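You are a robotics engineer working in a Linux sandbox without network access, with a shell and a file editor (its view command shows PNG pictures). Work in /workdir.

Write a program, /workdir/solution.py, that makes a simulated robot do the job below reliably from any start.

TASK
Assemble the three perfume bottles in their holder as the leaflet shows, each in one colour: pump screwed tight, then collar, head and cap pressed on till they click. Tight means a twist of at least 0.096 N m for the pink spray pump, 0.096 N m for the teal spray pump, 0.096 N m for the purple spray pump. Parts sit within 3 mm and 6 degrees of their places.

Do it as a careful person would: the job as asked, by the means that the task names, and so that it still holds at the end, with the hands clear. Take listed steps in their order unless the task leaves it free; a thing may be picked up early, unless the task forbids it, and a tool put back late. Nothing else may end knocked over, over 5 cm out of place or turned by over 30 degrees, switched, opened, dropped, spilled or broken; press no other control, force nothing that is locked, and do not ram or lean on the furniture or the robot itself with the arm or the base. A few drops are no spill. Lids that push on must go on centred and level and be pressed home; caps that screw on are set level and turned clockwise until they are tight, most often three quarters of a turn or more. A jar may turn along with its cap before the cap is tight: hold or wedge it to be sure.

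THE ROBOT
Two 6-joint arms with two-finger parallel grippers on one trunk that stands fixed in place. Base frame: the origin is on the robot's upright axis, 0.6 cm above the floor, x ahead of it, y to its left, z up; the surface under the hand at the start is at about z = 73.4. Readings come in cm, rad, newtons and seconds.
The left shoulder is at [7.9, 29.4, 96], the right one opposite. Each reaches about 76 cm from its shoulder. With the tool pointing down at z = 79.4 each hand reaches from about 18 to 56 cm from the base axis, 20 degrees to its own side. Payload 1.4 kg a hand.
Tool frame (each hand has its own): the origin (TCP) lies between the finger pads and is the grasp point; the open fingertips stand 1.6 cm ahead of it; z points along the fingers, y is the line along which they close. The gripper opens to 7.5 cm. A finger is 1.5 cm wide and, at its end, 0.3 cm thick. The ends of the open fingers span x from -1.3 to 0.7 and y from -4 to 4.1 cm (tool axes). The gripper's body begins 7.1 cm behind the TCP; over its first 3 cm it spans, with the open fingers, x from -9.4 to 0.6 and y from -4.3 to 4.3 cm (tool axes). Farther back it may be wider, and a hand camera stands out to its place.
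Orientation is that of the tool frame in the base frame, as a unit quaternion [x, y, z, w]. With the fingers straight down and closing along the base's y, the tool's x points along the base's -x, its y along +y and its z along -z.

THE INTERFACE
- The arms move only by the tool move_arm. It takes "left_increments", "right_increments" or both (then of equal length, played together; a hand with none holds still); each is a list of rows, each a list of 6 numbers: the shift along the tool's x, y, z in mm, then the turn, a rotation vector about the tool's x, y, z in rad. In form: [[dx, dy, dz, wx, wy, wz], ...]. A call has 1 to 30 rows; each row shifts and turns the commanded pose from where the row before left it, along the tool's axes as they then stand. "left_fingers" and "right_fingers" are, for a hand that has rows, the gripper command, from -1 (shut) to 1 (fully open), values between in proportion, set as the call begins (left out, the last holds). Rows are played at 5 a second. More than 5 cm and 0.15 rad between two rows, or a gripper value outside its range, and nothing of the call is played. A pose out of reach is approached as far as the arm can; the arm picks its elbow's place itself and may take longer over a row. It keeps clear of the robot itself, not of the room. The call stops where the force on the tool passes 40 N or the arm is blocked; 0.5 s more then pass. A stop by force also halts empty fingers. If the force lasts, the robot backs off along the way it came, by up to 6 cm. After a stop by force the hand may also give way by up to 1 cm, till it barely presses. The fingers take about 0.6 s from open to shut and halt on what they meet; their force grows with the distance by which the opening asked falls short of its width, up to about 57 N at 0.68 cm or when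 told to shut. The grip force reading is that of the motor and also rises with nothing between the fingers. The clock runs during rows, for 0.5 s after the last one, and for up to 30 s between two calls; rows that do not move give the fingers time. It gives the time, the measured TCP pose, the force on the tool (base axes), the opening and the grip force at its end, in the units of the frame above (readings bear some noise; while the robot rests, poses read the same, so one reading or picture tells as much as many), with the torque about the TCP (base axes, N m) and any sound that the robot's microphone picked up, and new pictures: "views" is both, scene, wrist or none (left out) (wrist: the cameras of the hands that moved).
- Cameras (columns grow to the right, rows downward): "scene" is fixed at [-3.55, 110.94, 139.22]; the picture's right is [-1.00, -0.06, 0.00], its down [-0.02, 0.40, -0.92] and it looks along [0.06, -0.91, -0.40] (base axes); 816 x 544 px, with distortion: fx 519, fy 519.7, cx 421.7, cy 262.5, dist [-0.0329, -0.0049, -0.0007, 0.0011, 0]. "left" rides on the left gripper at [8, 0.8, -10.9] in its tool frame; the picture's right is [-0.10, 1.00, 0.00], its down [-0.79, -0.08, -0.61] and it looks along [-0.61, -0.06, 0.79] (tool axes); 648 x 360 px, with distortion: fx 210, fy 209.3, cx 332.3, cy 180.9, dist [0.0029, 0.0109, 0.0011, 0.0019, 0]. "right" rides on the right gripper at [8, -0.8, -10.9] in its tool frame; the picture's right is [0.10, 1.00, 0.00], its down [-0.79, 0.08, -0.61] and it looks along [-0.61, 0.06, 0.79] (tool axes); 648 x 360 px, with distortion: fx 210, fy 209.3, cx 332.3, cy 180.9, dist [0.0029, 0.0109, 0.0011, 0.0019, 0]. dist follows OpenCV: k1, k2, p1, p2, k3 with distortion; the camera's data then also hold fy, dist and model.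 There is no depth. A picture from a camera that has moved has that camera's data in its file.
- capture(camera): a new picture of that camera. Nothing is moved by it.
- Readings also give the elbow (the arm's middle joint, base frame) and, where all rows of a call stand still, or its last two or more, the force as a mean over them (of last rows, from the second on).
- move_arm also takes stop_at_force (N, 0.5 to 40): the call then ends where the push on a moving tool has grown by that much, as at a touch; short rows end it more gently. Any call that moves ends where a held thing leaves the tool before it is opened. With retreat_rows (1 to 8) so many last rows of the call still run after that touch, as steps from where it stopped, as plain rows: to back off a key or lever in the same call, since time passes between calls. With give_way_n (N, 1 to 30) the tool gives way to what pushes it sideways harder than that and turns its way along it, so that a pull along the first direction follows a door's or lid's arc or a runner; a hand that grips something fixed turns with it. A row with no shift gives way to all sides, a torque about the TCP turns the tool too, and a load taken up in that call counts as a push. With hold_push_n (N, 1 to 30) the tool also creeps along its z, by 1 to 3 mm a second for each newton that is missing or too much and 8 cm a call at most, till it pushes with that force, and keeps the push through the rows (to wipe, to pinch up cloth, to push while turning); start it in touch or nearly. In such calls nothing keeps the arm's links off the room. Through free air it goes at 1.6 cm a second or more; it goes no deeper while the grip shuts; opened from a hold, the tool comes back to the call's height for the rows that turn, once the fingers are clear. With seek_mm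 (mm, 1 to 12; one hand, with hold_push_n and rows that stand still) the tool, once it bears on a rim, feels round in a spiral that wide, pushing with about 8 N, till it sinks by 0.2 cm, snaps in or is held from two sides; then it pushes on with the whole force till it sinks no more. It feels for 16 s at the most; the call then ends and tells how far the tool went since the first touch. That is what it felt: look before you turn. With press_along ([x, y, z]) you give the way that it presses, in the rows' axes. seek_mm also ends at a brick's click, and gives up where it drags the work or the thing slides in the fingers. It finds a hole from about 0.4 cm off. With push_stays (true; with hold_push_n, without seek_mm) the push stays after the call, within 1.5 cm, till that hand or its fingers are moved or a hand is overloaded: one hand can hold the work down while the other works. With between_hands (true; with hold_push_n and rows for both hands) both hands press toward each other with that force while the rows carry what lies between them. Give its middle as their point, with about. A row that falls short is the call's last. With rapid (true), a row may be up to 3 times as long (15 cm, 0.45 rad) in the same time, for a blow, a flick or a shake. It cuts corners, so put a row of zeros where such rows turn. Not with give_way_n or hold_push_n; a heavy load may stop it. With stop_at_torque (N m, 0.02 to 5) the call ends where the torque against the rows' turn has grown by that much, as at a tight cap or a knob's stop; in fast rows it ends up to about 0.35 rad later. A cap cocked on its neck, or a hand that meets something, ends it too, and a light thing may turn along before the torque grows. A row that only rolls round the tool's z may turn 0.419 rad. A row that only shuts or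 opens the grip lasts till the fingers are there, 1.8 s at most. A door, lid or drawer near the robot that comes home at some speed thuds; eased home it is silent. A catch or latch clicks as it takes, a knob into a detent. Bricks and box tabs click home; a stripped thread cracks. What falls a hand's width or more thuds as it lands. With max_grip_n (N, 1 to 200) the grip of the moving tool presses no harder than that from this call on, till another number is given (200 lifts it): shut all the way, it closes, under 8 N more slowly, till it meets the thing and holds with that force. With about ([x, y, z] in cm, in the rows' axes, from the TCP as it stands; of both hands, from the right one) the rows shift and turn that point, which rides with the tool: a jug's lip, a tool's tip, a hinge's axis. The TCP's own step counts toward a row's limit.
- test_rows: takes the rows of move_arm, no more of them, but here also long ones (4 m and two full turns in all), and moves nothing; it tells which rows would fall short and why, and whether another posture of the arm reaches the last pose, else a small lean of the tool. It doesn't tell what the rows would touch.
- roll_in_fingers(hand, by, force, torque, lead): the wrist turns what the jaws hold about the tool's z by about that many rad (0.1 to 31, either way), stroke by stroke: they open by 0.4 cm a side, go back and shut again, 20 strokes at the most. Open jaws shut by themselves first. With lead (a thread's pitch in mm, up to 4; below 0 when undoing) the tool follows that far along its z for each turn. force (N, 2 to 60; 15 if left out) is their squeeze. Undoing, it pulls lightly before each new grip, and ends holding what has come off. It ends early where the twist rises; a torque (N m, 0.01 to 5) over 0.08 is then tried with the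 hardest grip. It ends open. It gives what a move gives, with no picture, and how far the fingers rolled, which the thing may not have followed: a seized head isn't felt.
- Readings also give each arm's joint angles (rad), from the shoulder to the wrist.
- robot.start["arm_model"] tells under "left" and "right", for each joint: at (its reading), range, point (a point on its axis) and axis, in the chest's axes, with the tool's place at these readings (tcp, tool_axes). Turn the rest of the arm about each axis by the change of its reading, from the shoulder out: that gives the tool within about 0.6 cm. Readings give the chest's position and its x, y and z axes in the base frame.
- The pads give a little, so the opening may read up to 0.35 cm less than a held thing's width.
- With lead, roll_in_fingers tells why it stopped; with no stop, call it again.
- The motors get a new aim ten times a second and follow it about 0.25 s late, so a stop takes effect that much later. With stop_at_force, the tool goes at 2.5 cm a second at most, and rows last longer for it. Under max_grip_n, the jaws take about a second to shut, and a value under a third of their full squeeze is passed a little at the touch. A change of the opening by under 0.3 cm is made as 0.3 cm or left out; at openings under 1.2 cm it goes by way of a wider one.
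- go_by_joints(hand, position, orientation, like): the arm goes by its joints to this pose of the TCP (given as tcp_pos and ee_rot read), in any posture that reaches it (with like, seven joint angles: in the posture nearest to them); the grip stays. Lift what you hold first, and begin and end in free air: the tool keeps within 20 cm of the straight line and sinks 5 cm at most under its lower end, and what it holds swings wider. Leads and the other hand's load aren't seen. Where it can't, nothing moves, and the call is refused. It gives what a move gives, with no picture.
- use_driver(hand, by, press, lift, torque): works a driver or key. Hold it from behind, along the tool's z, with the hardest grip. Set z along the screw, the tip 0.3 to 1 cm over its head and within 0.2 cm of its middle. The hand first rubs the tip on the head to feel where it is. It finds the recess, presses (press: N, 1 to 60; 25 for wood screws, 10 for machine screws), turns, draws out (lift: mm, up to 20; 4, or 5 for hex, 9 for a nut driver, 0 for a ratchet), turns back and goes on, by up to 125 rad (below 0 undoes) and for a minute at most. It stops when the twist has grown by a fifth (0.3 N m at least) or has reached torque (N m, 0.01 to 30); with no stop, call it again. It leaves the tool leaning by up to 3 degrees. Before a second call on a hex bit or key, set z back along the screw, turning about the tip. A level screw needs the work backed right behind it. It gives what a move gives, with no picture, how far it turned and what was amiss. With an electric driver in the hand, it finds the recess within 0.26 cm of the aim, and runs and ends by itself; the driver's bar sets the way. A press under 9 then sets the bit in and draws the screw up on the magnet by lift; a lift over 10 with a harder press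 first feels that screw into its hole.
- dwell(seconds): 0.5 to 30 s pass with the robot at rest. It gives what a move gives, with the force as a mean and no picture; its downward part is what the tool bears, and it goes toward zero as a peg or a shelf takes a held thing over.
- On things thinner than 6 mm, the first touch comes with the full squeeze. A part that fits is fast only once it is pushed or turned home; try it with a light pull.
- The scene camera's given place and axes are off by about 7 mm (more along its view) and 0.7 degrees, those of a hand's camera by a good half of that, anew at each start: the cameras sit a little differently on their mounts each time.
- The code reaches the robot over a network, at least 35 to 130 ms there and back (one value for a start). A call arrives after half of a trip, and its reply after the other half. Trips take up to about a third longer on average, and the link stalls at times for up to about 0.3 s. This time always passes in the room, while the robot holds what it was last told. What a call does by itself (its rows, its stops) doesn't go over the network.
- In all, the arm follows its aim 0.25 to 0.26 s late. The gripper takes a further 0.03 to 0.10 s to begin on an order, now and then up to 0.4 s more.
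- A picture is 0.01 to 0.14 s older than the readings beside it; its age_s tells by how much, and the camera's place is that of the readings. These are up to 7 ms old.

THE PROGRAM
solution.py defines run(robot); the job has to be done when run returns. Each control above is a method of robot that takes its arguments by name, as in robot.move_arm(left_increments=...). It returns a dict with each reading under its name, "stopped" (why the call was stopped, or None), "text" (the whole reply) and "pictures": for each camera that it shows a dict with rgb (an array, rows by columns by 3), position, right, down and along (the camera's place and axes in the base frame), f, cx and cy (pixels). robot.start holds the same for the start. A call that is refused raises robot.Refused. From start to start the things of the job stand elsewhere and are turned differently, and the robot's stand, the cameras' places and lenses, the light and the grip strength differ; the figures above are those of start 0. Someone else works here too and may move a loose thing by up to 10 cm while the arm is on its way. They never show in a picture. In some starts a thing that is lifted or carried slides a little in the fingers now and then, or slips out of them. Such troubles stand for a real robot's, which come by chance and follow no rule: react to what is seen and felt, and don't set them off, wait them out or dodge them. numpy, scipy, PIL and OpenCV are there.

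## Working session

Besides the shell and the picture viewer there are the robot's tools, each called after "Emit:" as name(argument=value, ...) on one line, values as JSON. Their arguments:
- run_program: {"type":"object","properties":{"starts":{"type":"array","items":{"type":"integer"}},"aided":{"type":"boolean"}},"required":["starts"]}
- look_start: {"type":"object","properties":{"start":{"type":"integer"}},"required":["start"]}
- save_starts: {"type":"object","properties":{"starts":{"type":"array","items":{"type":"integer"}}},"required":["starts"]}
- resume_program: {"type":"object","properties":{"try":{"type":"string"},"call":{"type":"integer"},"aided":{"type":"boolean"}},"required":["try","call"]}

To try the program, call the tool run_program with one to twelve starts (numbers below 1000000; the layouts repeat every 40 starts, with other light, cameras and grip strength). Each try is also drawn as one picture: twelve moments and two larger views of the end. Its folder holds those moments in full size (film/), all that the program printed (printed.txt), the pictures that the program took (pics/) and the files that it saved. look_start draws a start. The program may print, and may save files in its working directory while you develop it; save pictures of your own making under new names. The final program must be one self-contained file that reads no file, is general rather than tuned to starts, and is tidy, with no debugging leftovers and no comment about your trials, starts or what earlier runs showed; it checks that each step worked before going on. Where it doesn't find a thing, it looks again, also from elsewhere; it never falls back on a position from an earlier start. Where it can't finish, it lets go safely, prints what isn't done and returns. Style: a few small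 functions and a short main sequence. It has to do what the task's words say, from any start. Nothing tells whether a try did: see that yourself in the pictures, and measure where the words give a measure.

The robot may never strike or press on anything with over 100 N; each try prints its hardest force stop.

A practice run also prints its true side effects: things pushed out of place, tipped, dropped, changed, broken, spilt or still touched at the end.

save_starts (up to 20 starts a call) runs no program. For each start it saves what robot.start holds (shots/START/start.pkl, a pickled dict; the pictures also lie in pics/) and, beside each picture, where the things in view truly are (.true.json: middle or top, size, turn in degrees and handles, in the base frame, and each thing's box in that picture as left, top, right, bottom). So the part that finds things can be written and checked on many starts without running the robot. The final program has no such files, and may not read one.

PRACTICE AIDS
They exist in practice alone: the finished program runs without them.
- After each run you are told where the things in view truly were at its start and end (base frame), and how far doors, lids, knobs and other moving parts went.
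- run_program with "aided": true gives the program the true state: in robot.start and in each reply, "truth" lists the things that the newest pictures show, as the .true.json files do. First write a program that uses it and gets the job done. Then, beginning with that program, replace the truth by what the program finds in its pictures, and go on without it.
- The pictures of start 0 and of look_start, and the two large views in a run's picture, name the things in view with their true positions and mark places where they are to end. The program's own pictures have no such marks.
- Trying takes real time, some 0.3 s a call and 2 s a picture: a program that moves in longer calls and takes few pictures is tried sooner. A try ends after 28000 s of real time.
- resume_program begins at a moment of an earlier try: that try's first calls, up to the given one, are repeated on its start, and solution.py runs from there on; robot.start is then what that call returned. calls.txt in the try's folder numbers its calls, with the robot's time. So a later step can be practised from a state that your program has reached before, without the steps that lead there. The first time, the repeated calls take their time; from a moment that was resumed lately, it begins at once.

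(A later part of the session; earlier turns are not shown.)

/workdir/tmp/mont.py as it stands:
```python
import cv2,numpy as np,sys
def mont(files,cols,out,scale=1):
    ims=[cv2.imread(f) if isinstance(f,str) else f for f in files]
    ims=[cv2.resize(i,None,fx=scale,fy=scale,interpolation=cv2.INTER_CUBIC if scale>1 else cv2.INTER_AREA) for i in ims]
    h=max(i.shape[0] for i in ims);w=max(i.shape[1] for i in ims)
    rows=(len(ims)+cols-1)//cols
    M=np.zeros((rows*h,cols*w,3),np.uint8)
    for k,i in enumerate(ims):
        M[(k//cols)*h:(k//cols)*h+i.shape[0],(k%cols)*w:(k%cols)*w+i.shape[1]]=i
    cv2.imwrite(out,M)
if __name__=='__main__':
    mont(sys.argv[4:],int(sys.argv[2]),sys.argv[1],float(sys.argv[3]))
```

View /workdir/tmp/a.png

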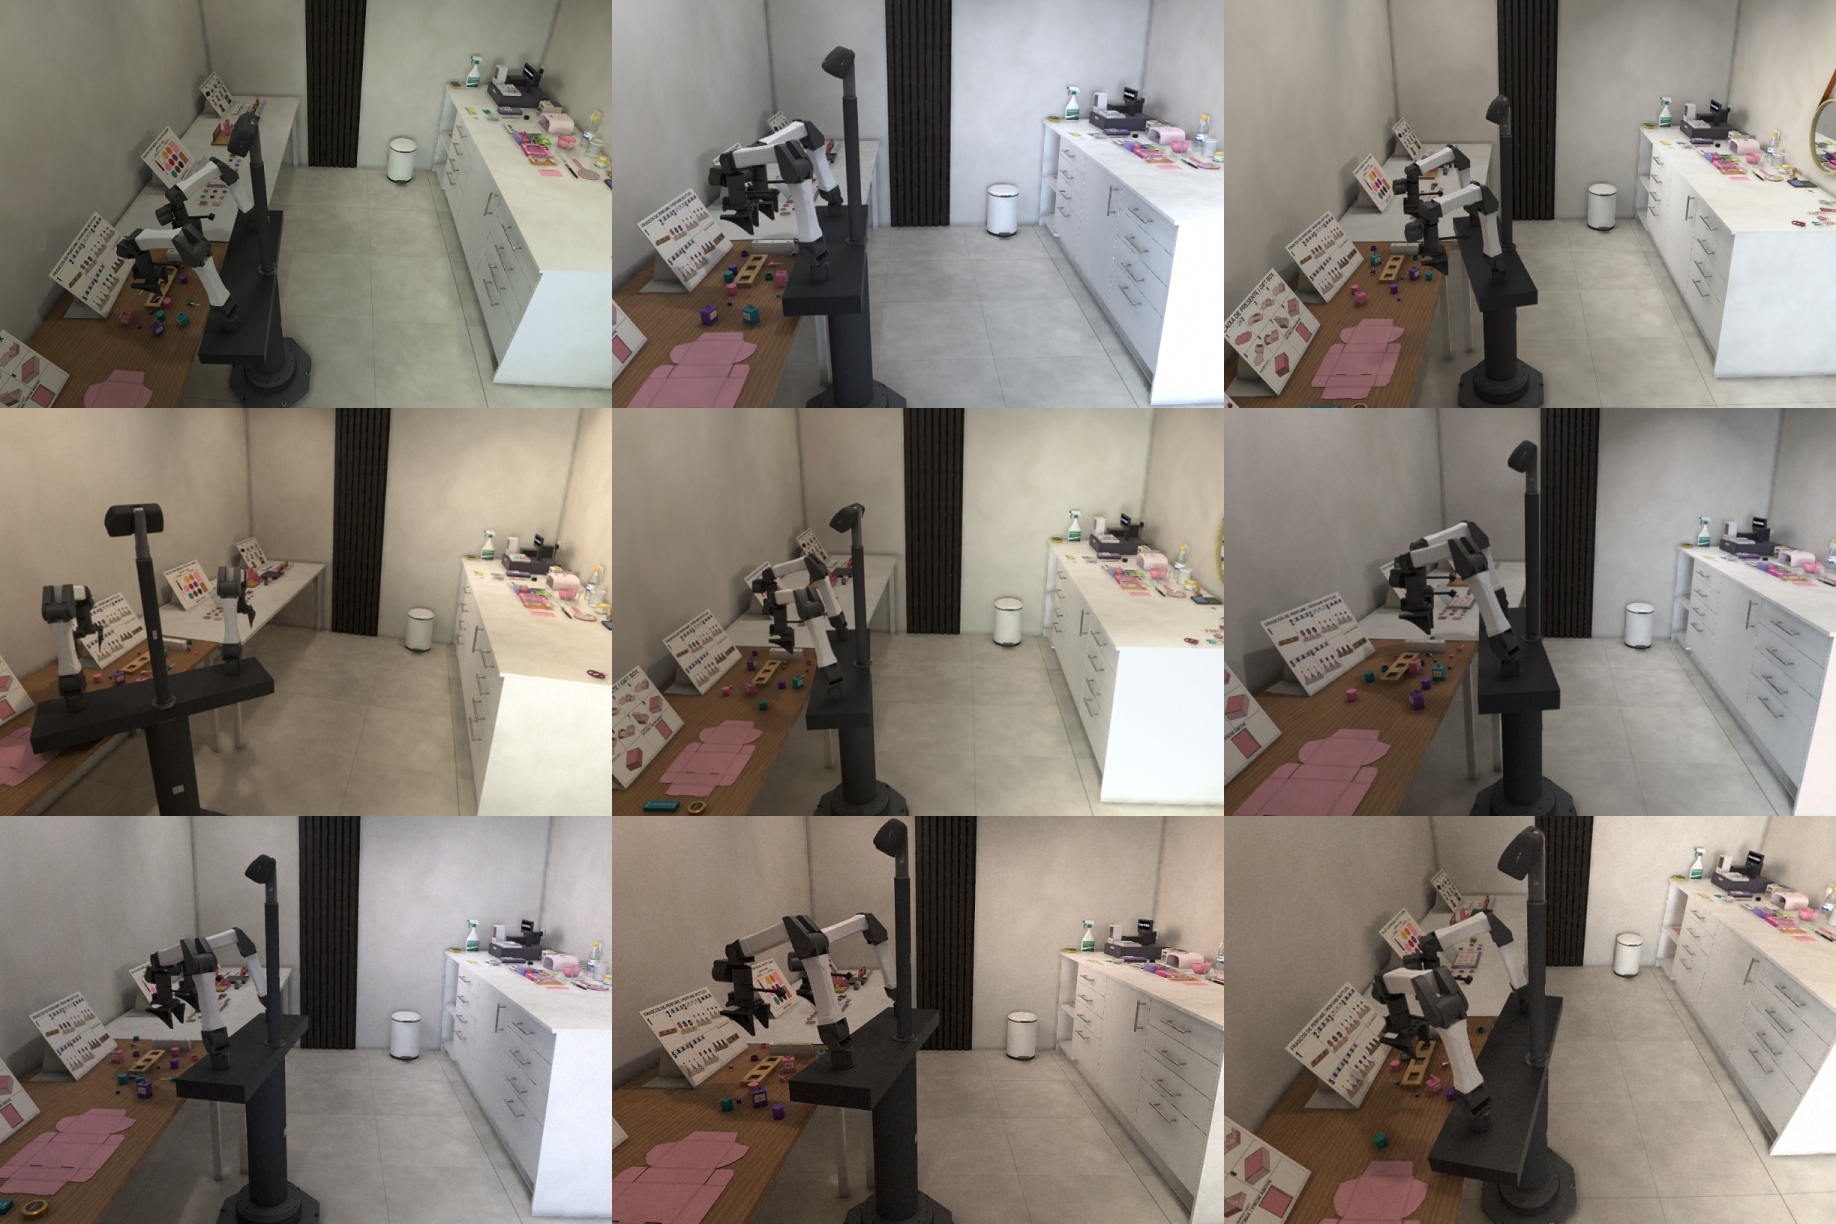

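View /workdir/tmp/b.png

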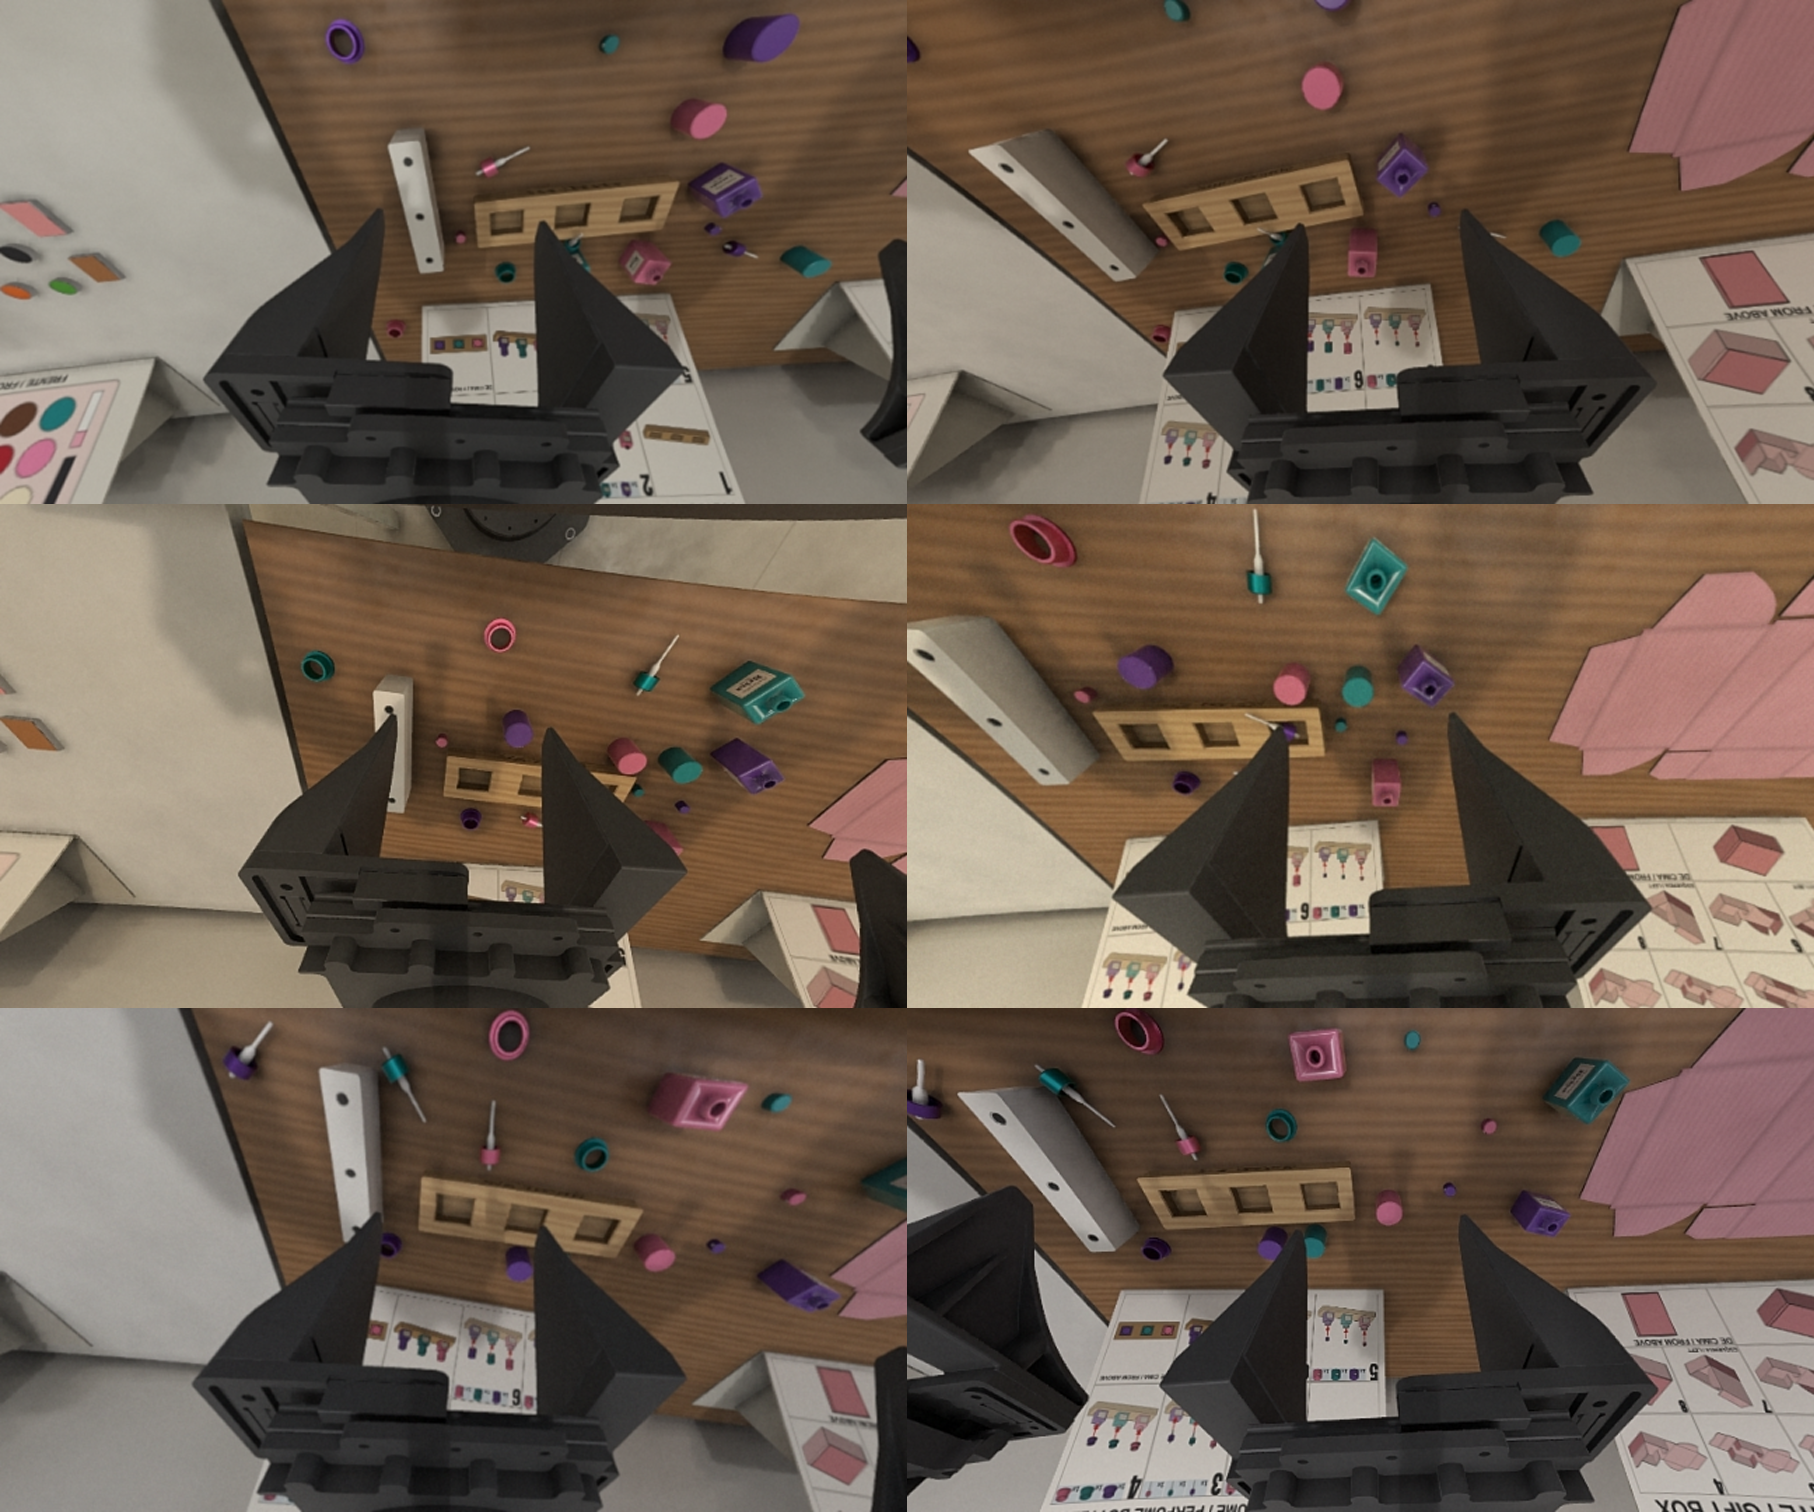

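```bash
cd /workdir; cat > solution.py <<'E'
import numpy as np, pickle, time, os
from scipy.spatial.transform import Rotation as Rot
np.set_printoptions(precision=2,suppress=True)
DOWN=np.diag([-1.,1,-1])
def rv(v): return Rot.from_rotvec(v).as_matrix()
def lg(R): return Rot.from_matrix(R).as_rotvec()
class A:
    def __init__(s,robot,h):
        s.r=robot;s.h=h;s.read(robot.start);s.cp=s.p.copy();s.cR=s.R.copy()
    def read(s,o):
        s.o=o;s.p=np.array(o[s.h+'_tcp_pos']);s.R=Rot.from_quat(o[s.h+'_ee_rot']).as_matrix()
    def go(s,p,R,step=3,**k):
        p=np.array(p,float);w=lg(s.cR.T@R)
        n=int(max(1,np.ceil(np.linalg.norm(p-s.cp)/step),np.ceil(np.linalg.norm(w)/.12)))
        rows=[]
        for i in range(n):
            Ri=s.cR@rv(w*i/n)
            rows.append(list(Ri.T@(p-s.cp)*10/n)+list(w/n))
        t=time.time()
        o=s.r.move_arm(**{s.h+'_increments':[[float(x) for x in r] for r in rows]},**k)
        s.cp=p;s.cR=R;s.read(o)
        print(s.h,'t',o['time'],'cmd',p,'err',s.p-p,np.degrees(lg(s.R@R.T)),'F',o[s.h+'_ft_force'],o['stopped'],round(time.time()-t,2))
        return o
def run(robot):
    print(os.getcwd(),[m for m in dir(robot) if not m.startswith('_')])
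    L=A(robot,'left');R=A(robot,'right')
    o=R.go([30,-30,98],DOWN)
    print(o['text']); print(o.keys())
    for i in range(3): R.go([30,-30,98],DOWN)
    for i in range(1,8): R.go([30+.1*i,-30,98],DOWN)
    for i in range(1,8): R.go([30.7,-30+.1*i,98],DOWN)
    for i in range(1,8): R.go([30.7,-29.3,98+.2*i],DOWN)
    for i in range(1,10): R.go([30.7,-29.3,99.4-.2*i],DOWN)
    L.go([50,12,96],rv([0,-.6,0])@DOWN,views='wrist')
    L.go([57,14,94],rv([0,-.9,0])@DOWN,views='wrist')
    L.go([57,4,94],rv([0,-.9,0])@DOWN,views='wrist')
    L.go([57,4,88],rv([0,-.7,0])@DOWN,views='wrist')
    o=L.go([57,14,88],rv([0,-.7,0])@DOWN,views='both')
    print(o['text']); print(o.get('truth'))
E
```

```text
(no output)
```

Emit:
run_program(starts=[0], aided=true)

```text
start 0: the program ran to its end; ended at 36 s after 39 calls; force stops 0; side effects: none; picture: runs/003_start0/film.png
truly, at the start (base frame, cm): pink perfume bottle middle [49.6, 16.4, 76.5], turned -8.0 degrees; teal perfume bottle middle [50.6, 5.8, 76.5], turned 107.0 degrees; purple perfume bottle middle [38.3, 21.7, 76.5], turned 135.0 degrees; pink spray pump middle [35.6, -5.4, 74.5], turned -61.0 degrees; pink bottle collar middle [66.3, -21.3, 74.3], turned 93.0 degrees; pink spray head middle [46.6, -10.1, 74.1], turned -5.0 degrees; pink bottle cap middle [30.5, 15.0, 75.2], turned 149.0 degrees; teal spray pump middle [46.1, 5.5, 75.7], turned 107.0 degrees; teal bottle collar middle [53.4, -2.9, 74.3], turned -106.0 degrees; teal spray head middle [24.2, 3.8, 74.1], turned 8.0 degrees; teal bottle cap middle [50.3, 41.4, 75.2], turned 147.0 degrees; purple spray pump middle [49.0, 32.0, 74.4], turned 166.0 degrees; purple bottle collar middle [24.7, -21.4, 74.3], turned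 54.0 degrees; purple spray head middle [45.2, 25.7, 74.1], turned -81.0 degrees; purple bottle cap middle [23.8, 17.0, 75.2], turned 123.0 degrees; pink gift box lid flap middle [34.0, 48.0, 73.6], turned to 0.0 degrees (shut 90.0, open 0.0)
truly, at the end (base frame, cm): pink perfume bottle middle [49.6, 16.4, 76.5], turned -8.0 degrees; teal perfume bottle middle [50.6, 5.8, 76.5], turned 107.0 degrees; purple perfume bottle middle [38.3, 21.7, 76.5], turned 135.0 degrees; pink spray pump middle [35.6, -5.4, 74.5], turned -61.0 degrees; pink bottle collar middle [66.3, -21.3, 74.3], turned 93.0 degrees; pink spray head middle [46.6, -10.1, 74.1], turned -5.0 degrees; pink bottle cap middle [30.5, 15.0, 75.2], turned 149.0 degrees; teal spray pump middle [46.1, 5.5, 75.7], turned 107.0 degrees; teal bottle collar middle [53.4, -2.9, 74.3], turned -106.0 degrees; teal spray head middle [24.2, 3.8, 74.1], turned 8.0 degrees; teal bottle cap middle [50.3, 41.4, 75.2], turned 147.0 degrees; purple spray pump middle [49.0, 32.0, 74.4], turned 166.0 degrees; purple bottle collar middle [24.7, -21.4, 74.3], turned 54.0 degrees; purple spray head middle [45.2, 25.7, 74.1], turned -81.0 degrees; purple bottle cap middle [23.8, 17.0, 75.2], turned 123.0 degrees; perfume bottles leaflet middle [69.3, 5.2, 86.7], turned -86.0 degrees
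truly, parts that move: pink gift box lid flap turns from 90 (shut) to 0 (open) degrees: 0 at the start, 0 to 0 on the way, 0 at the end
ght_joint angles: [0.024, 0.07, 0.0, 1.763, 1.307, 1.573, 0.021]
right_elbow: [9.78, -29.88, 122.29]
left joints allow a turn about the tool's z of: [2.269, -1.745]
chest position: [-0.01, 0.01, 95.99]
chest axes: [[1.0, 0.0, 0.0], [0.0, 1.0, 0.0], [0.0, 0.0, 1.0]]
[{'name': 'pink perfume bottle', 'centre': [49.6, 16.4, 76.5], 'size': [4.2, 3.4, 6.2], 'yaw': -8.0, 'tilt': 0, 'foot_top_z': [73.4, 79.6]}, {'name': 'teal perfume bottle', 'centre': [50.6, 5.8, 76.5], 'size': [4.2, 3.4, 6.2], 'yaw': 107.0, 'tilt': 0, 'foot_top_z': [73.4, 79.6]}, {'name': 'purple perfume bottle', 'centre': [38.3, 21.7, 76.5], 'size': [4.2, 3.4, 6.2], 'yaw': 135.0, 'tilt': 0, 'foot_top_z': [73.4, 79.6]}, {'name': 'pink spray pump', 'centre': [35.6, -5.4, 74.5], 'size': [2.1, 2.1, 6.7], 'yaw': -61.0, 'tilt': 90, 'foot_top_z': [73.4, 75.5]}, {'name': 'pink bottle collar', 'centre': [66.3, -21.3, 74.3], 'size': [3.3, 3.3, 1.7], 'yaw': 93.0, 'tilt': 0, 'foot_top_z': [73.4, 75.1]}, {'name': 'pink spray head', 'centre': [46.6, -10.1, 74.1], 'size': [1.4, 1.4, 1.3], 'yaw': -5.0, 'tilt': 0, 'foot_top_z': [73.4, 74.7]}, {'name': 'pink bottle cap', 'centre': [30.5, 15.0, 75.2], 'size': [3.3, 3.3, 3.6], 'yaw': 149.0, 'tilt': 0, 'foot_top_z': [73.4, 77.0]}, {'name': 'teal spray pump', 'centre': [46.1, 5.5, 75.7], 'size': [2.1, 2.1, 6.7], 'yaw': 107.0, 'tilt': 131, 'foot_top_z': [72.6, 78.9]}, {'name': 'teal bottle collar', 'centre': [53.4, -2.9, 74.3], 'size': [3.3, 3.3, 1.7], 'yaw': -106.0, 'tilt': 0, 'foot_top_z': [73.4, 75.1]}, {'name': 'teal spray head', 'centre': [24.2, 3.8, 74.1], 'size': [1.4, 1.4, 1.3], 'yaw': 8.0, 'tilt': 0, 'foot_top_z': [73.4, 74.7]}, {'name':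 'teal bottle cap', 'centre': [50.3, 41.4, 75.2], 'size': [3.3, 3.3, 3.6], 'yaw': 147.0, 'tilt': 0, 'foot_top_z': [73.4, 77.0]}, {'name': 'purple spray pump', 'centre': [49.0, 32.0, 74.4], 'size': [2.1, 2.1, 6.7], 'yaw': 166.0, 'tilt': 89, 'foot_top_z': [73.0, 75.8]}, {'name': 'purple bottle collar', 'centre': [24.7, -21.4, 74.3], 'size': [3.3, 3.3, 1.7], 'yaw': 54.0, 'tilt': 0, 'foot_top_z': [73.4, 75.1]}, {'name': 'purple spray head', 'centre': [45.2, 25.7, 74.1], 'size': [1.4, 1.4, 1.3], 'yaw': -81.0, 'tilt': 0, 'foot_top_z': [73.4, 74.7]}, {'name': 'purple bottle cap', 'centre': [23.8, 17.0, 75.2], 'size': [3.3, 3.3, 3.6], 'yaw': 123.0, 'tilt': 0, 'foot_top_z': [73.4, 77.0]}, {'name': 'perfume bottles leaflet', 'centre': [69.3, 5.2, 86.7], 'size': [42.0, 19.3, 26.5], 'yaw': -86.0, 'tilt': 0, 'foot_top_z': [73.4, 100.0]}]
```

```bash
cd /workdir; ls -R runs | head -50; cut -c1-250 runs/003_start0/printed.txt | head -64; head -5 runs/003_start0/calls.txt | cut -c1-200
```

```text
runs:
003_start0

runs/003_start0:
calls.txt
film
film.png
pics
printed.txt
solution.py

runs/003_start0/film:
00_0s.png
01_5s.png
02_5s.png
03_11s.png
04_17s.png
05_22s.png
06_22s.png
07_28s.png
08_33s.png
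09_36s.png
10_36s.png
11_36s.png

runs/003_start0/pics:
000_left.json
000_left.png
000_right.json
000_right.png
000_scene.json
000_scene.png
040_left.json
040_left.png
041_left.json
041_left.png
042_left.json
042_left.png
044_left.json
044_left.png
045_left.json
045_left.png
045_scene.json
045_scene.png
/workdir/runs/003_start0 ['Refused', 'start']
right t 2.0 cmd [ 30. -30.  98.] err [ 0.12 -0.04  0.  ] [-0.11  0.    0.  ] F [4.4, 0.9, 1.7] None 1.06
time: 2.0
left_tcp_pos: [34.1, 19.81, 95.44]
left_ee_rot: [-0.001, 1.0, -0.002, -0.003]
left_ft_force: [-0.6, 0.4, -0.1]
left_moment: [-0.03, 0.02, 0.01]
left_gripper_width: 7.5
left_finger_force: 0.0
left_joint angles: [0.3, 0.269, 0.0, 1.621, 1.257, 1.566, 0.304]
left_elbow: [14.61, 27.29, 121.4]
right_tcp_pos: [30.12, -30.04, 98.0]
right_ee_rot: [0.0, 1.0, -0.001, 0.0]
right_ft_force: [4.4, 0.9, 1.7]
right_moment: [0.01, -0.06, -0.06]
right_gripper_width: 7.5
right_finger_force: 0.1
right_joint angles: [0.0, 0.049, 0.0, 1.777, 1.316, 1.573, 0.0]
right_elbow: [9.3, -29.99, 122.39]
right joints allow a turn about the tool's z of: [2.094, -2.094]
chest position: [-0.01, 0.01, 95.99]
chest axes: [[1.0, 0.0, 0.0], [0.0, 1.0, 0.0], [0.0, 0.0, 1.0]]
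dict_keys(['stopped', 'text', 'time', 'left_tcp_pos', 'left_ee_rot', 'left_ft_force', 'left_moment', 'left_gripper_width', 'left_finger_force', 'left_joint angles', 'left_elbow', 'right_tcp_pos', 'right_ee_rot', 'right_ft_force', 'right_moment', 'rig
right t 2.8 cmd [ 30. -30.  98.] err [ 0.15 -0.03 -0.01] [-0.11 -0.11  0.  ] F [1.6, 0.2, 0.6] None 0.39
right t 3.6 cmd [ 30. -30.  98.] err [ 0.15 -0.03 -0.01] [-0.11 -0.11  0.  ] F [0.9, -0.7, 0.4] None 0.38
right t 4.4 cmd [ 30. -30.  98.] err [ 0.15 -0.03 -0.01] [-0.11 -0.11  0.  ] F [2.0, -0.1, 1.2] None 0.39
right t 5.2 cmd [ 30.1 -30.   98. ] err [ 0.04 -0.02 -0.01] [-0.11  0.    0.  ] F [-0.8, 0.8, -0.9] None 0.4
right t 6.0 cmd [ 30.2 -30.   98. ] err [ 0.    0.   -0.01] [-0.11 -0.11  0.  ] F [-0.3, -0.1, -1.8] None 0.74
right t 6.8 cmd [ 30.3 -30.   98. ] err [ 0.    0.   -0.04] [-0.11  0.    0.  ] F [-1.2, 0.2, 0.0] None 0.39
right t 7.6 cmd [ 30.4 -30.   98. ] err [-0.08  0.    0.03] [-0.11 -0.11  0.  ] F [-0.3, 0.2, -1.3] None 0.4
right t 8.4 cmd [ 30.5 -30.   98. ] err [-0.07  0.   -0.03] [-0.11 -0.11  0.  ] F [-1.6, 0.5, -0.8] None 0.4
right t 9.2 cmd [ 30.6 -30.   98. ] err [-0.1   0.   -0.03] [-0.11  0.    0.  ] F [-1.6, -0.6, -0.9] None 0.37
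right t 10.0 cmd [ 30.7 -30.   98. ] err [-0.07 -0.04  0.04] [-0.11 -0.11  0.  ] F [-1.2, 0.6, 1.3] None 0.38
right t 10.8 cmd [ 30.7 -29.9  98. ] err [-0.08 -0.06  0.04] [-0.11 -0.11  0.11] F [-0.7, 0.6, -0.2] None 0.39
right t 11.6 cmd [ 30.7 -29.8  98. ] err [-0.09 -0.09  0.04] [-0.11 -0.11  0.23] F [-1.0, -0.9, -1.2] None 0.69
right t 12.4 cmd [ 30.7 -29.7  98. ] err [-0.09 -0.12  0.04] [-0.11 -0.11  0.23] F [-1.6, 0.5, 0.1] None 0.37
right t 13.2 cmd [ 30.7 -29.6  98. ] err [-0.09 -0.15  0.04] [-0.11 -0.11  0.23] F [-1.5, -0.1, -0.6] None 0.38
right t 14.0 cmd [ 30.7 -29.5  98. ] err [-0.08 -0.11  0.04] [-0.11 -0.11  0.23] F [-1.1, -0.9, -0.8] None 0.39
right t 14.8 cmd [ 30.7 -29.4  98. ] err [-0.1  -0.17  0.04] [-0.11 -0.11  0.23] F [-1.3, -1.7, -0.9] None 0.37
right t 15.6 cmd [ 30.7 -29.3  98. ] err [-0.08 -0.12  0.05] [-0.11 -0.11  0.23] F [-1.2, -1.3, -0.4] None 0.38
right t 16.6 cmd [ 30.7 -29.3  98.2] err [-0.07 -0.07 -0.04] [-0.11 -0.23  0.23] F [-2.0, -0.7, -1.4] None 0.45
right t 17.4 cmd [ 30.7 -29.3  98.4] err [ 0.   -0.04 -0.03] [-0.11 -0.34  0.23] F [-1.1, -0.6, -1.6] None 0.7
right t 18.1 cmd [ 30.7 -29.3  98.6] err [ 0.   -0.06 -0.1 ] [-0.11 -0.34  0.23] F [-1.8, 0.2, -1.5] None 0.41
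right t 18.9 cmd [ 30.7 -29.3  98.8] err [ 0.02 -0.1  -0.04] [-0.11 -0.23  0.11] F [-3.7, -0.4, -1.9] None 0.42
right t 19.8 cmd [ 30.7 -29.3  99. ] err [-0.04 -0.11 -0.12] [-0.11 -0.11  0.11] F [-0.9, 0.4, -0.3] None 0.43
right t 20.6 cmd [ 30.7 -29.3  99.2] err [-0.04 -0.05 -0.22] [-0.11  0.    0.23] F [-1.3, -0.7, -3.4] None 0.41
right t 21.4 cmd [ 30.7 -29.3  99.4] err [ 0.03 -0.12 -0.1 ] [-0.11 -0.23  0.11] F [-1.5, 0.3, -0.7] None 0.42
right t 22.1 cmd [ 30.7 -29.3  99.2] err [ 0.06 -0.1   0.09] [-0.11 -0.34  0.23] F [0.7, 0.1, 1.0] None 0.4
right t 22.9 cmd [ 30.7 -29.3  99. ] err [ 0.04 -0.06  0.15] [-0.11 -0.34  0.23] F [0.0, 0.1, 0.6] None 0.72
right t 23.7 cmd [ 30.7 -29.3  98.8] err [ 0.05 -0.05  0.21] [-0.11 -0.34  0.23] F [0.4, -0.1, 1.3] None 0.38
right t 24.5 cmd [ 30.7 -29.3  98.6] err [ 0.04 -0.07  0.28] [-0.11 -0.23  0.23] F [0.5, -0.7, 0.2] None 0.4
right t 25.3 cmd [ 30.7 -29.3  98.4] err [-0.01 -0.07  0.18] [-0.11 -0.11  0.23] F [0.7, 0.6, 0.3] None 0.4
right t 26.1 cmd [ 30.7 -29.3  98.2] err [-0.02 -0.06  0.22] [-0.11 -0.11  0.23] F [0.7, 0.2, 1.3] None 0.39
right t 26.9 cmd [ 30.7 -29.3  98. ] err [ 0.02 -0.05  0.12] [-0.11 -0.23  0.23] F [0.9, -1.1, 2.1] None 0.42
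right t 27.9 cmd [ 30.7 -29.3  97.8] err [ 0.02 -0.05  0.13] [-0.11 -0.11  0.23] F [0.4, -0.4, 1.6] None 0.48
right t 28.7 cmd [ 30.7 -29.3  97.6] err [-0.03 -0.05  0.15] [-0.11 -0.11  0.23] F [0.2, -0.5, 0.5] None 0.73
left t 30.5 cmd [50. 12. 96.] err [-0.4   0.2   0.23] [-0.14 -0.06  0.08] F [-0.5, 1.5, 0.6] None 1.29
left t 31.7 cmd [57. 14. 94.] err [-0.05 -0.2   0.56] [-0.26 -0.23  0.  ] F [-1.1, 0.7, 2.5] None 0.95
left t 33.3 cmd [57.  4. 94.] err [-0.12  0.1   0.24] [-0.05 -0.03 -0.15] F [5.0, -3.8, 0.8] None 1.17
left t 34.5 cmd [57.  4. 88.] err [-0.22 -0.1   0.05] [ 0.19 -0.13 -0.18] F [1.7, -0.7, 0.7] None 1.23
left t 36.0 cmd [57. 14. 88.] err [-0.01 -0.02 -0.26] [0.18 0.23 0.19] F [5.3, -1.8, 0.7] None 1.61
time: 36.0
left_tcp_pos: [56.99, 13.98, 87.74]
left_ee_rot: [-0.001, 0.94, 0.002, 0.341]
1 2.0 s move_arm
2 2.8 s move_arm
3 3.6 s move_arm
4 4.4 s move_arm
5 5.2 s move_arm
```

```bash
cd /workdir; python3 - <<'E'
import cv2,sys
sys.path.insert(0,'tmp')
from mont import mont
ims=[cv2.imread(f'runs/003_start0/pics/0{n}_left.png')[::-1,::-1] for n in (41,42,44,45)]
mont(ims,2,'tmp/a.png',1.5)
E
```

```text
(no output)
```

View /workdir/tmp/a.png

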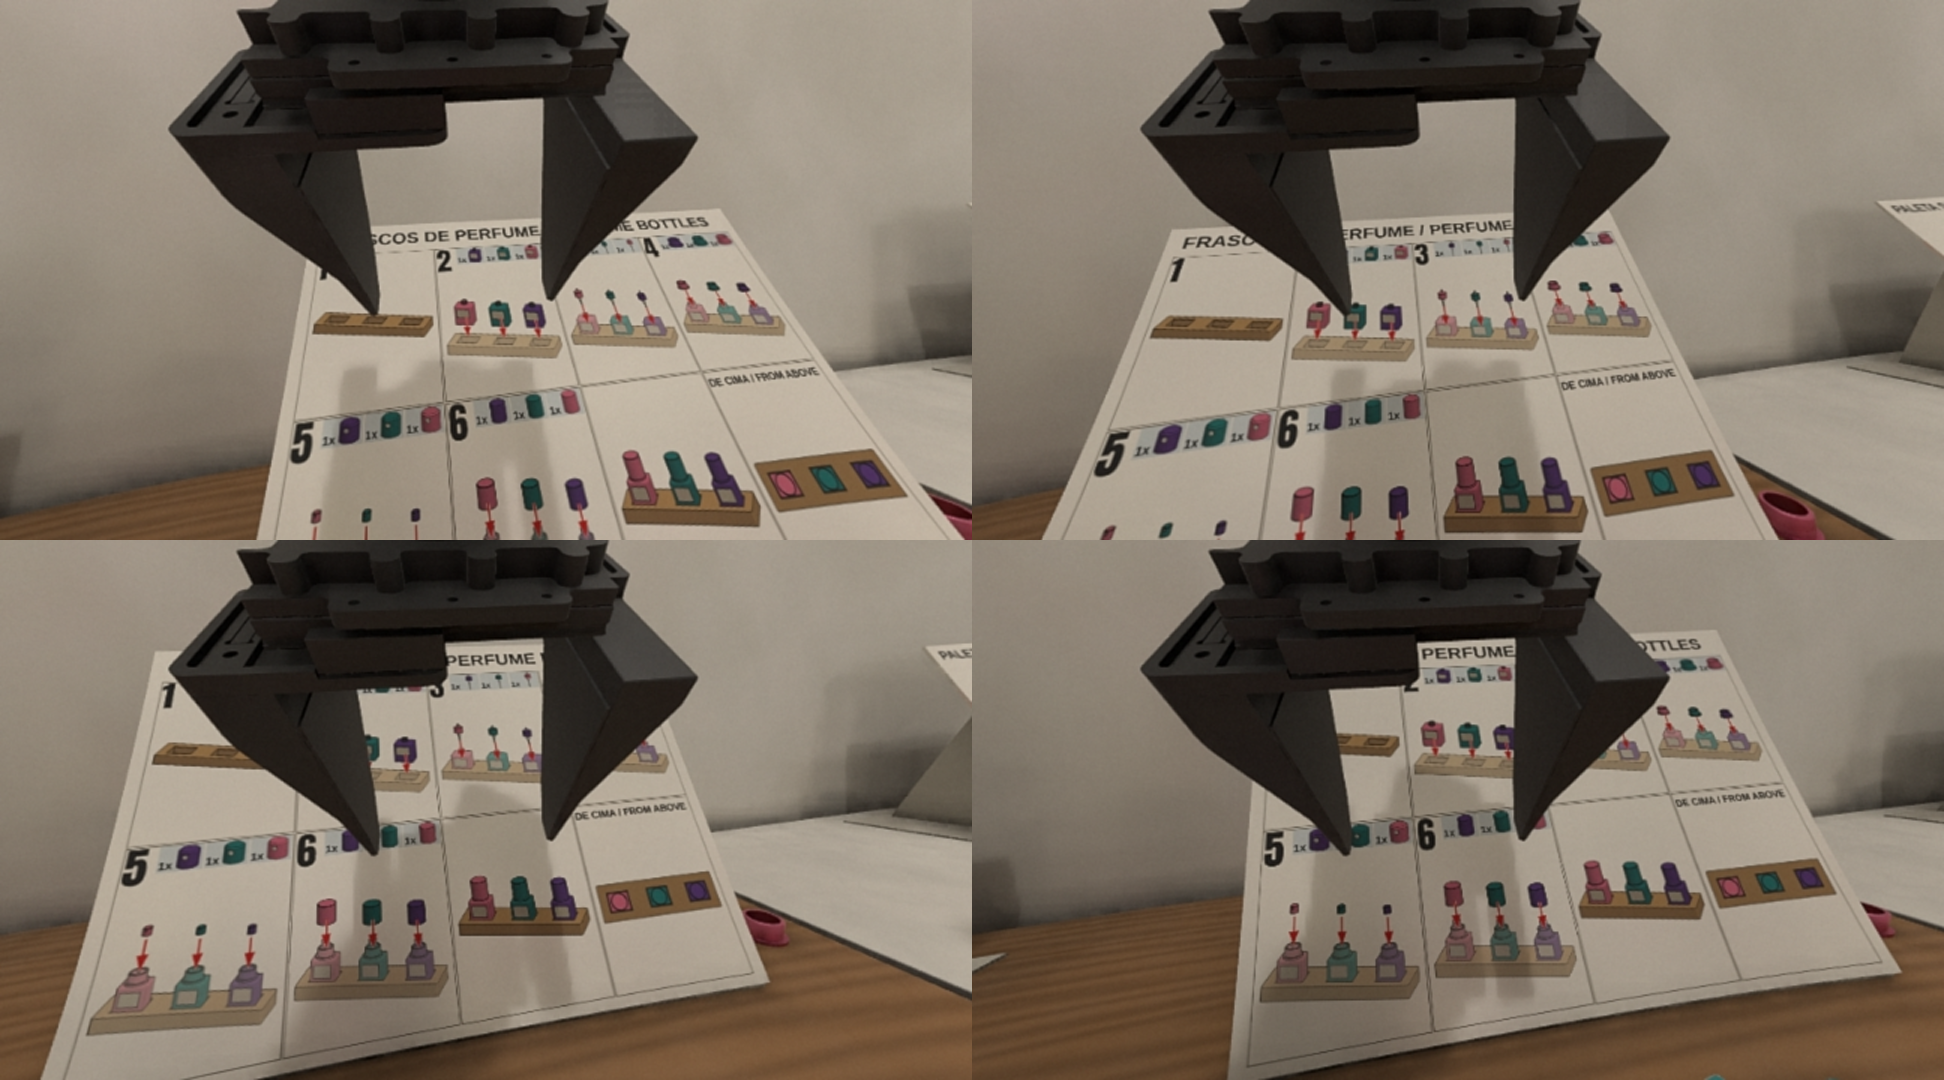

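```bash
cd /workdir; cat > tmp/pnp0.py <<'E'
import json,pickle,numpy as np,cv2,itertools,sys
sys.path.insert(0,'tmp')
from mont import mont
from scipy.spatial.transform import Rotation as Rot
from scipy.optimize import least_squares
np.set_printoptions(precision=2,suppress=True)
def proj(P,c,p,R):
    q=(P-p)@R; x=q[...,0]/q[...,2];y=q[...,1]/q[...,2];r=x*x+y*y;k1,k2,p1,p2,_=c['dist']
    d=1+k1*r+k2*r*r
    return np.stack([c['f']*(x*d+2*p1*x*y+p2*(r+2*x*x))+c['cx'],c['fy']*(y*d+p1*(r+2*y*y)+2*p2*x*y)+c['cy']],-1)
ims=[]
for s in range(40):
    d=pickle.load(open(f'shots/{s}/start.pkl','rb'))
    l=f'{s} '
    acc=[]
    for h in ['left','right']:
        c=d['pictures'][h];p=c['position'];R=np.array([c['right'],c['down'],c['along']]).T
        T=[t for t in json.load(open(f'shots/{s}/pics/000_{h}.true.json'))['things'] if t.get('tilt')==0 and t['size'][0]<5]
        z=T[0]['foot_top_z'][0]
        def res(x):
            r=[]
            for t in T:
                if 'perfume' in t['name']:
                    C=np.array(list(itertools.product([-.5,.5],repeat=3)))*t['size']@Rot.from_euler('z',t['yaw'],degrees=True).as_matrix().T
                    w=.1
                else:
                    a=np.linspace(0,6.28,24);C=np.array([[.5*np.cos(b),.5*np.sin(b),zz] for b in a for zz in(-.5,.5)])*t['size'];w=1
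                u=proj(C+t['centre'],c,p+x[:3],Rot.from_rotvec(x[3:]).as_matrix()@R)
                b=np.array(t['box'])
                r+=list(w*((u.min(0)+u.max(0))/2-(b[:2]+b[2:])/2))
            return np.r_[r,x[:3]*.3]
        o=least_squares(res,np.zeros(6),loss='soft_l1');x=o.x
        tcp=np.array(d[h+'_tcp_pos']);dt=x[:3]+np.cross(x[3:],tcp-p)
        Rt=Rot.from_quat(d[h+'_ee_rot']).as_matrix()
        l+=f"| f{c['f']} {Rt.T@(p-tcp)} {Rt.T@c['along']} dtcp {dt} rot {np.degrees(x[3:])} {np.std(o.fun):.1f} "
        X,Y=np.meshgrid(np.arange(76,12,-.25),np.arange(52,-52,-.25),indexing='ij')
        u=proj(np.stack([X,Y,0*X+z+1],-1),c,p+x[:3],Rot.from_rotvec(x[3:]).as_matrix()@R).astype('f4')
        acc.append(cv2.remap(c['rgb'][...,::-1],u[...,0],u[...,1],cv2.INTER_LINEAR))
    if s<12: print(l)
    m=(acc[0].max(2)>70)&((Y>5)|(acc[1].max(2)<70))
    im=np.where(m[...,None],acc[0],acc[1]).copy()
    for yy in(30,-30): cv2.circle(im,((52-yy)*4,(76-6)*4),48*4,(0,255,255),1)
    cv2.putText(im,str(s),(5,20),0,.7,(0,255,0),2)
    ims.append(im)
mont(ims[:20],4,'tmp/a.png');mont(ims[20:],4,'tmp/b.png')
E
python3 tmp/pnp0.py
```

```text
0 | f210.0 [  7.99   0.84 -10.97] [-0.61 -0.06  0.79] dtcp [ 0.9  -0.27  0.3 ] rot [-0.94  0.8  -0.01] 3.3 | f210.0 [  7.92  -0.7  -10.88] [-0.61  0.06  0.79] dtcp [0.09 0.36 0.04] rot [ 1.88  0.53 -4.31] 0.4 Traceback (most recent call last):
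  File "/workdir/tmp/pnp0.py", line 32, in <module>
    o=least_squares(res,np.zeros(6),loss='soft_l1');x=o.x
    return func(*args, **kwargs)
    vector_fun = VectorFunction(
        fun_wrapped,
    ...<6 lines>...
        workers=workers
    )
    self._update_fun()
    ~~~~~~~~~~~~~~~~^^
    self.f = self.fun_wrapped(xp_copy(self.x))
             ~~~~~~~~~~~~~~~~^^^^^^^^^^^^^^^^^
    return np.atleast_1d(self.fun(x))
                         ~~~~~~~~^^^
    return self.f(x, *self.args, **self.kwargs)
           ~~~~~~^^^^^^^^^^^^^^^^^^^^^^^^^^^^^^
  File "/workdir/tmp/pnp0.py", line 29, in res
    b=np.array(t['box'])
               ~^^^^^^^
KeyError: 'box'
```

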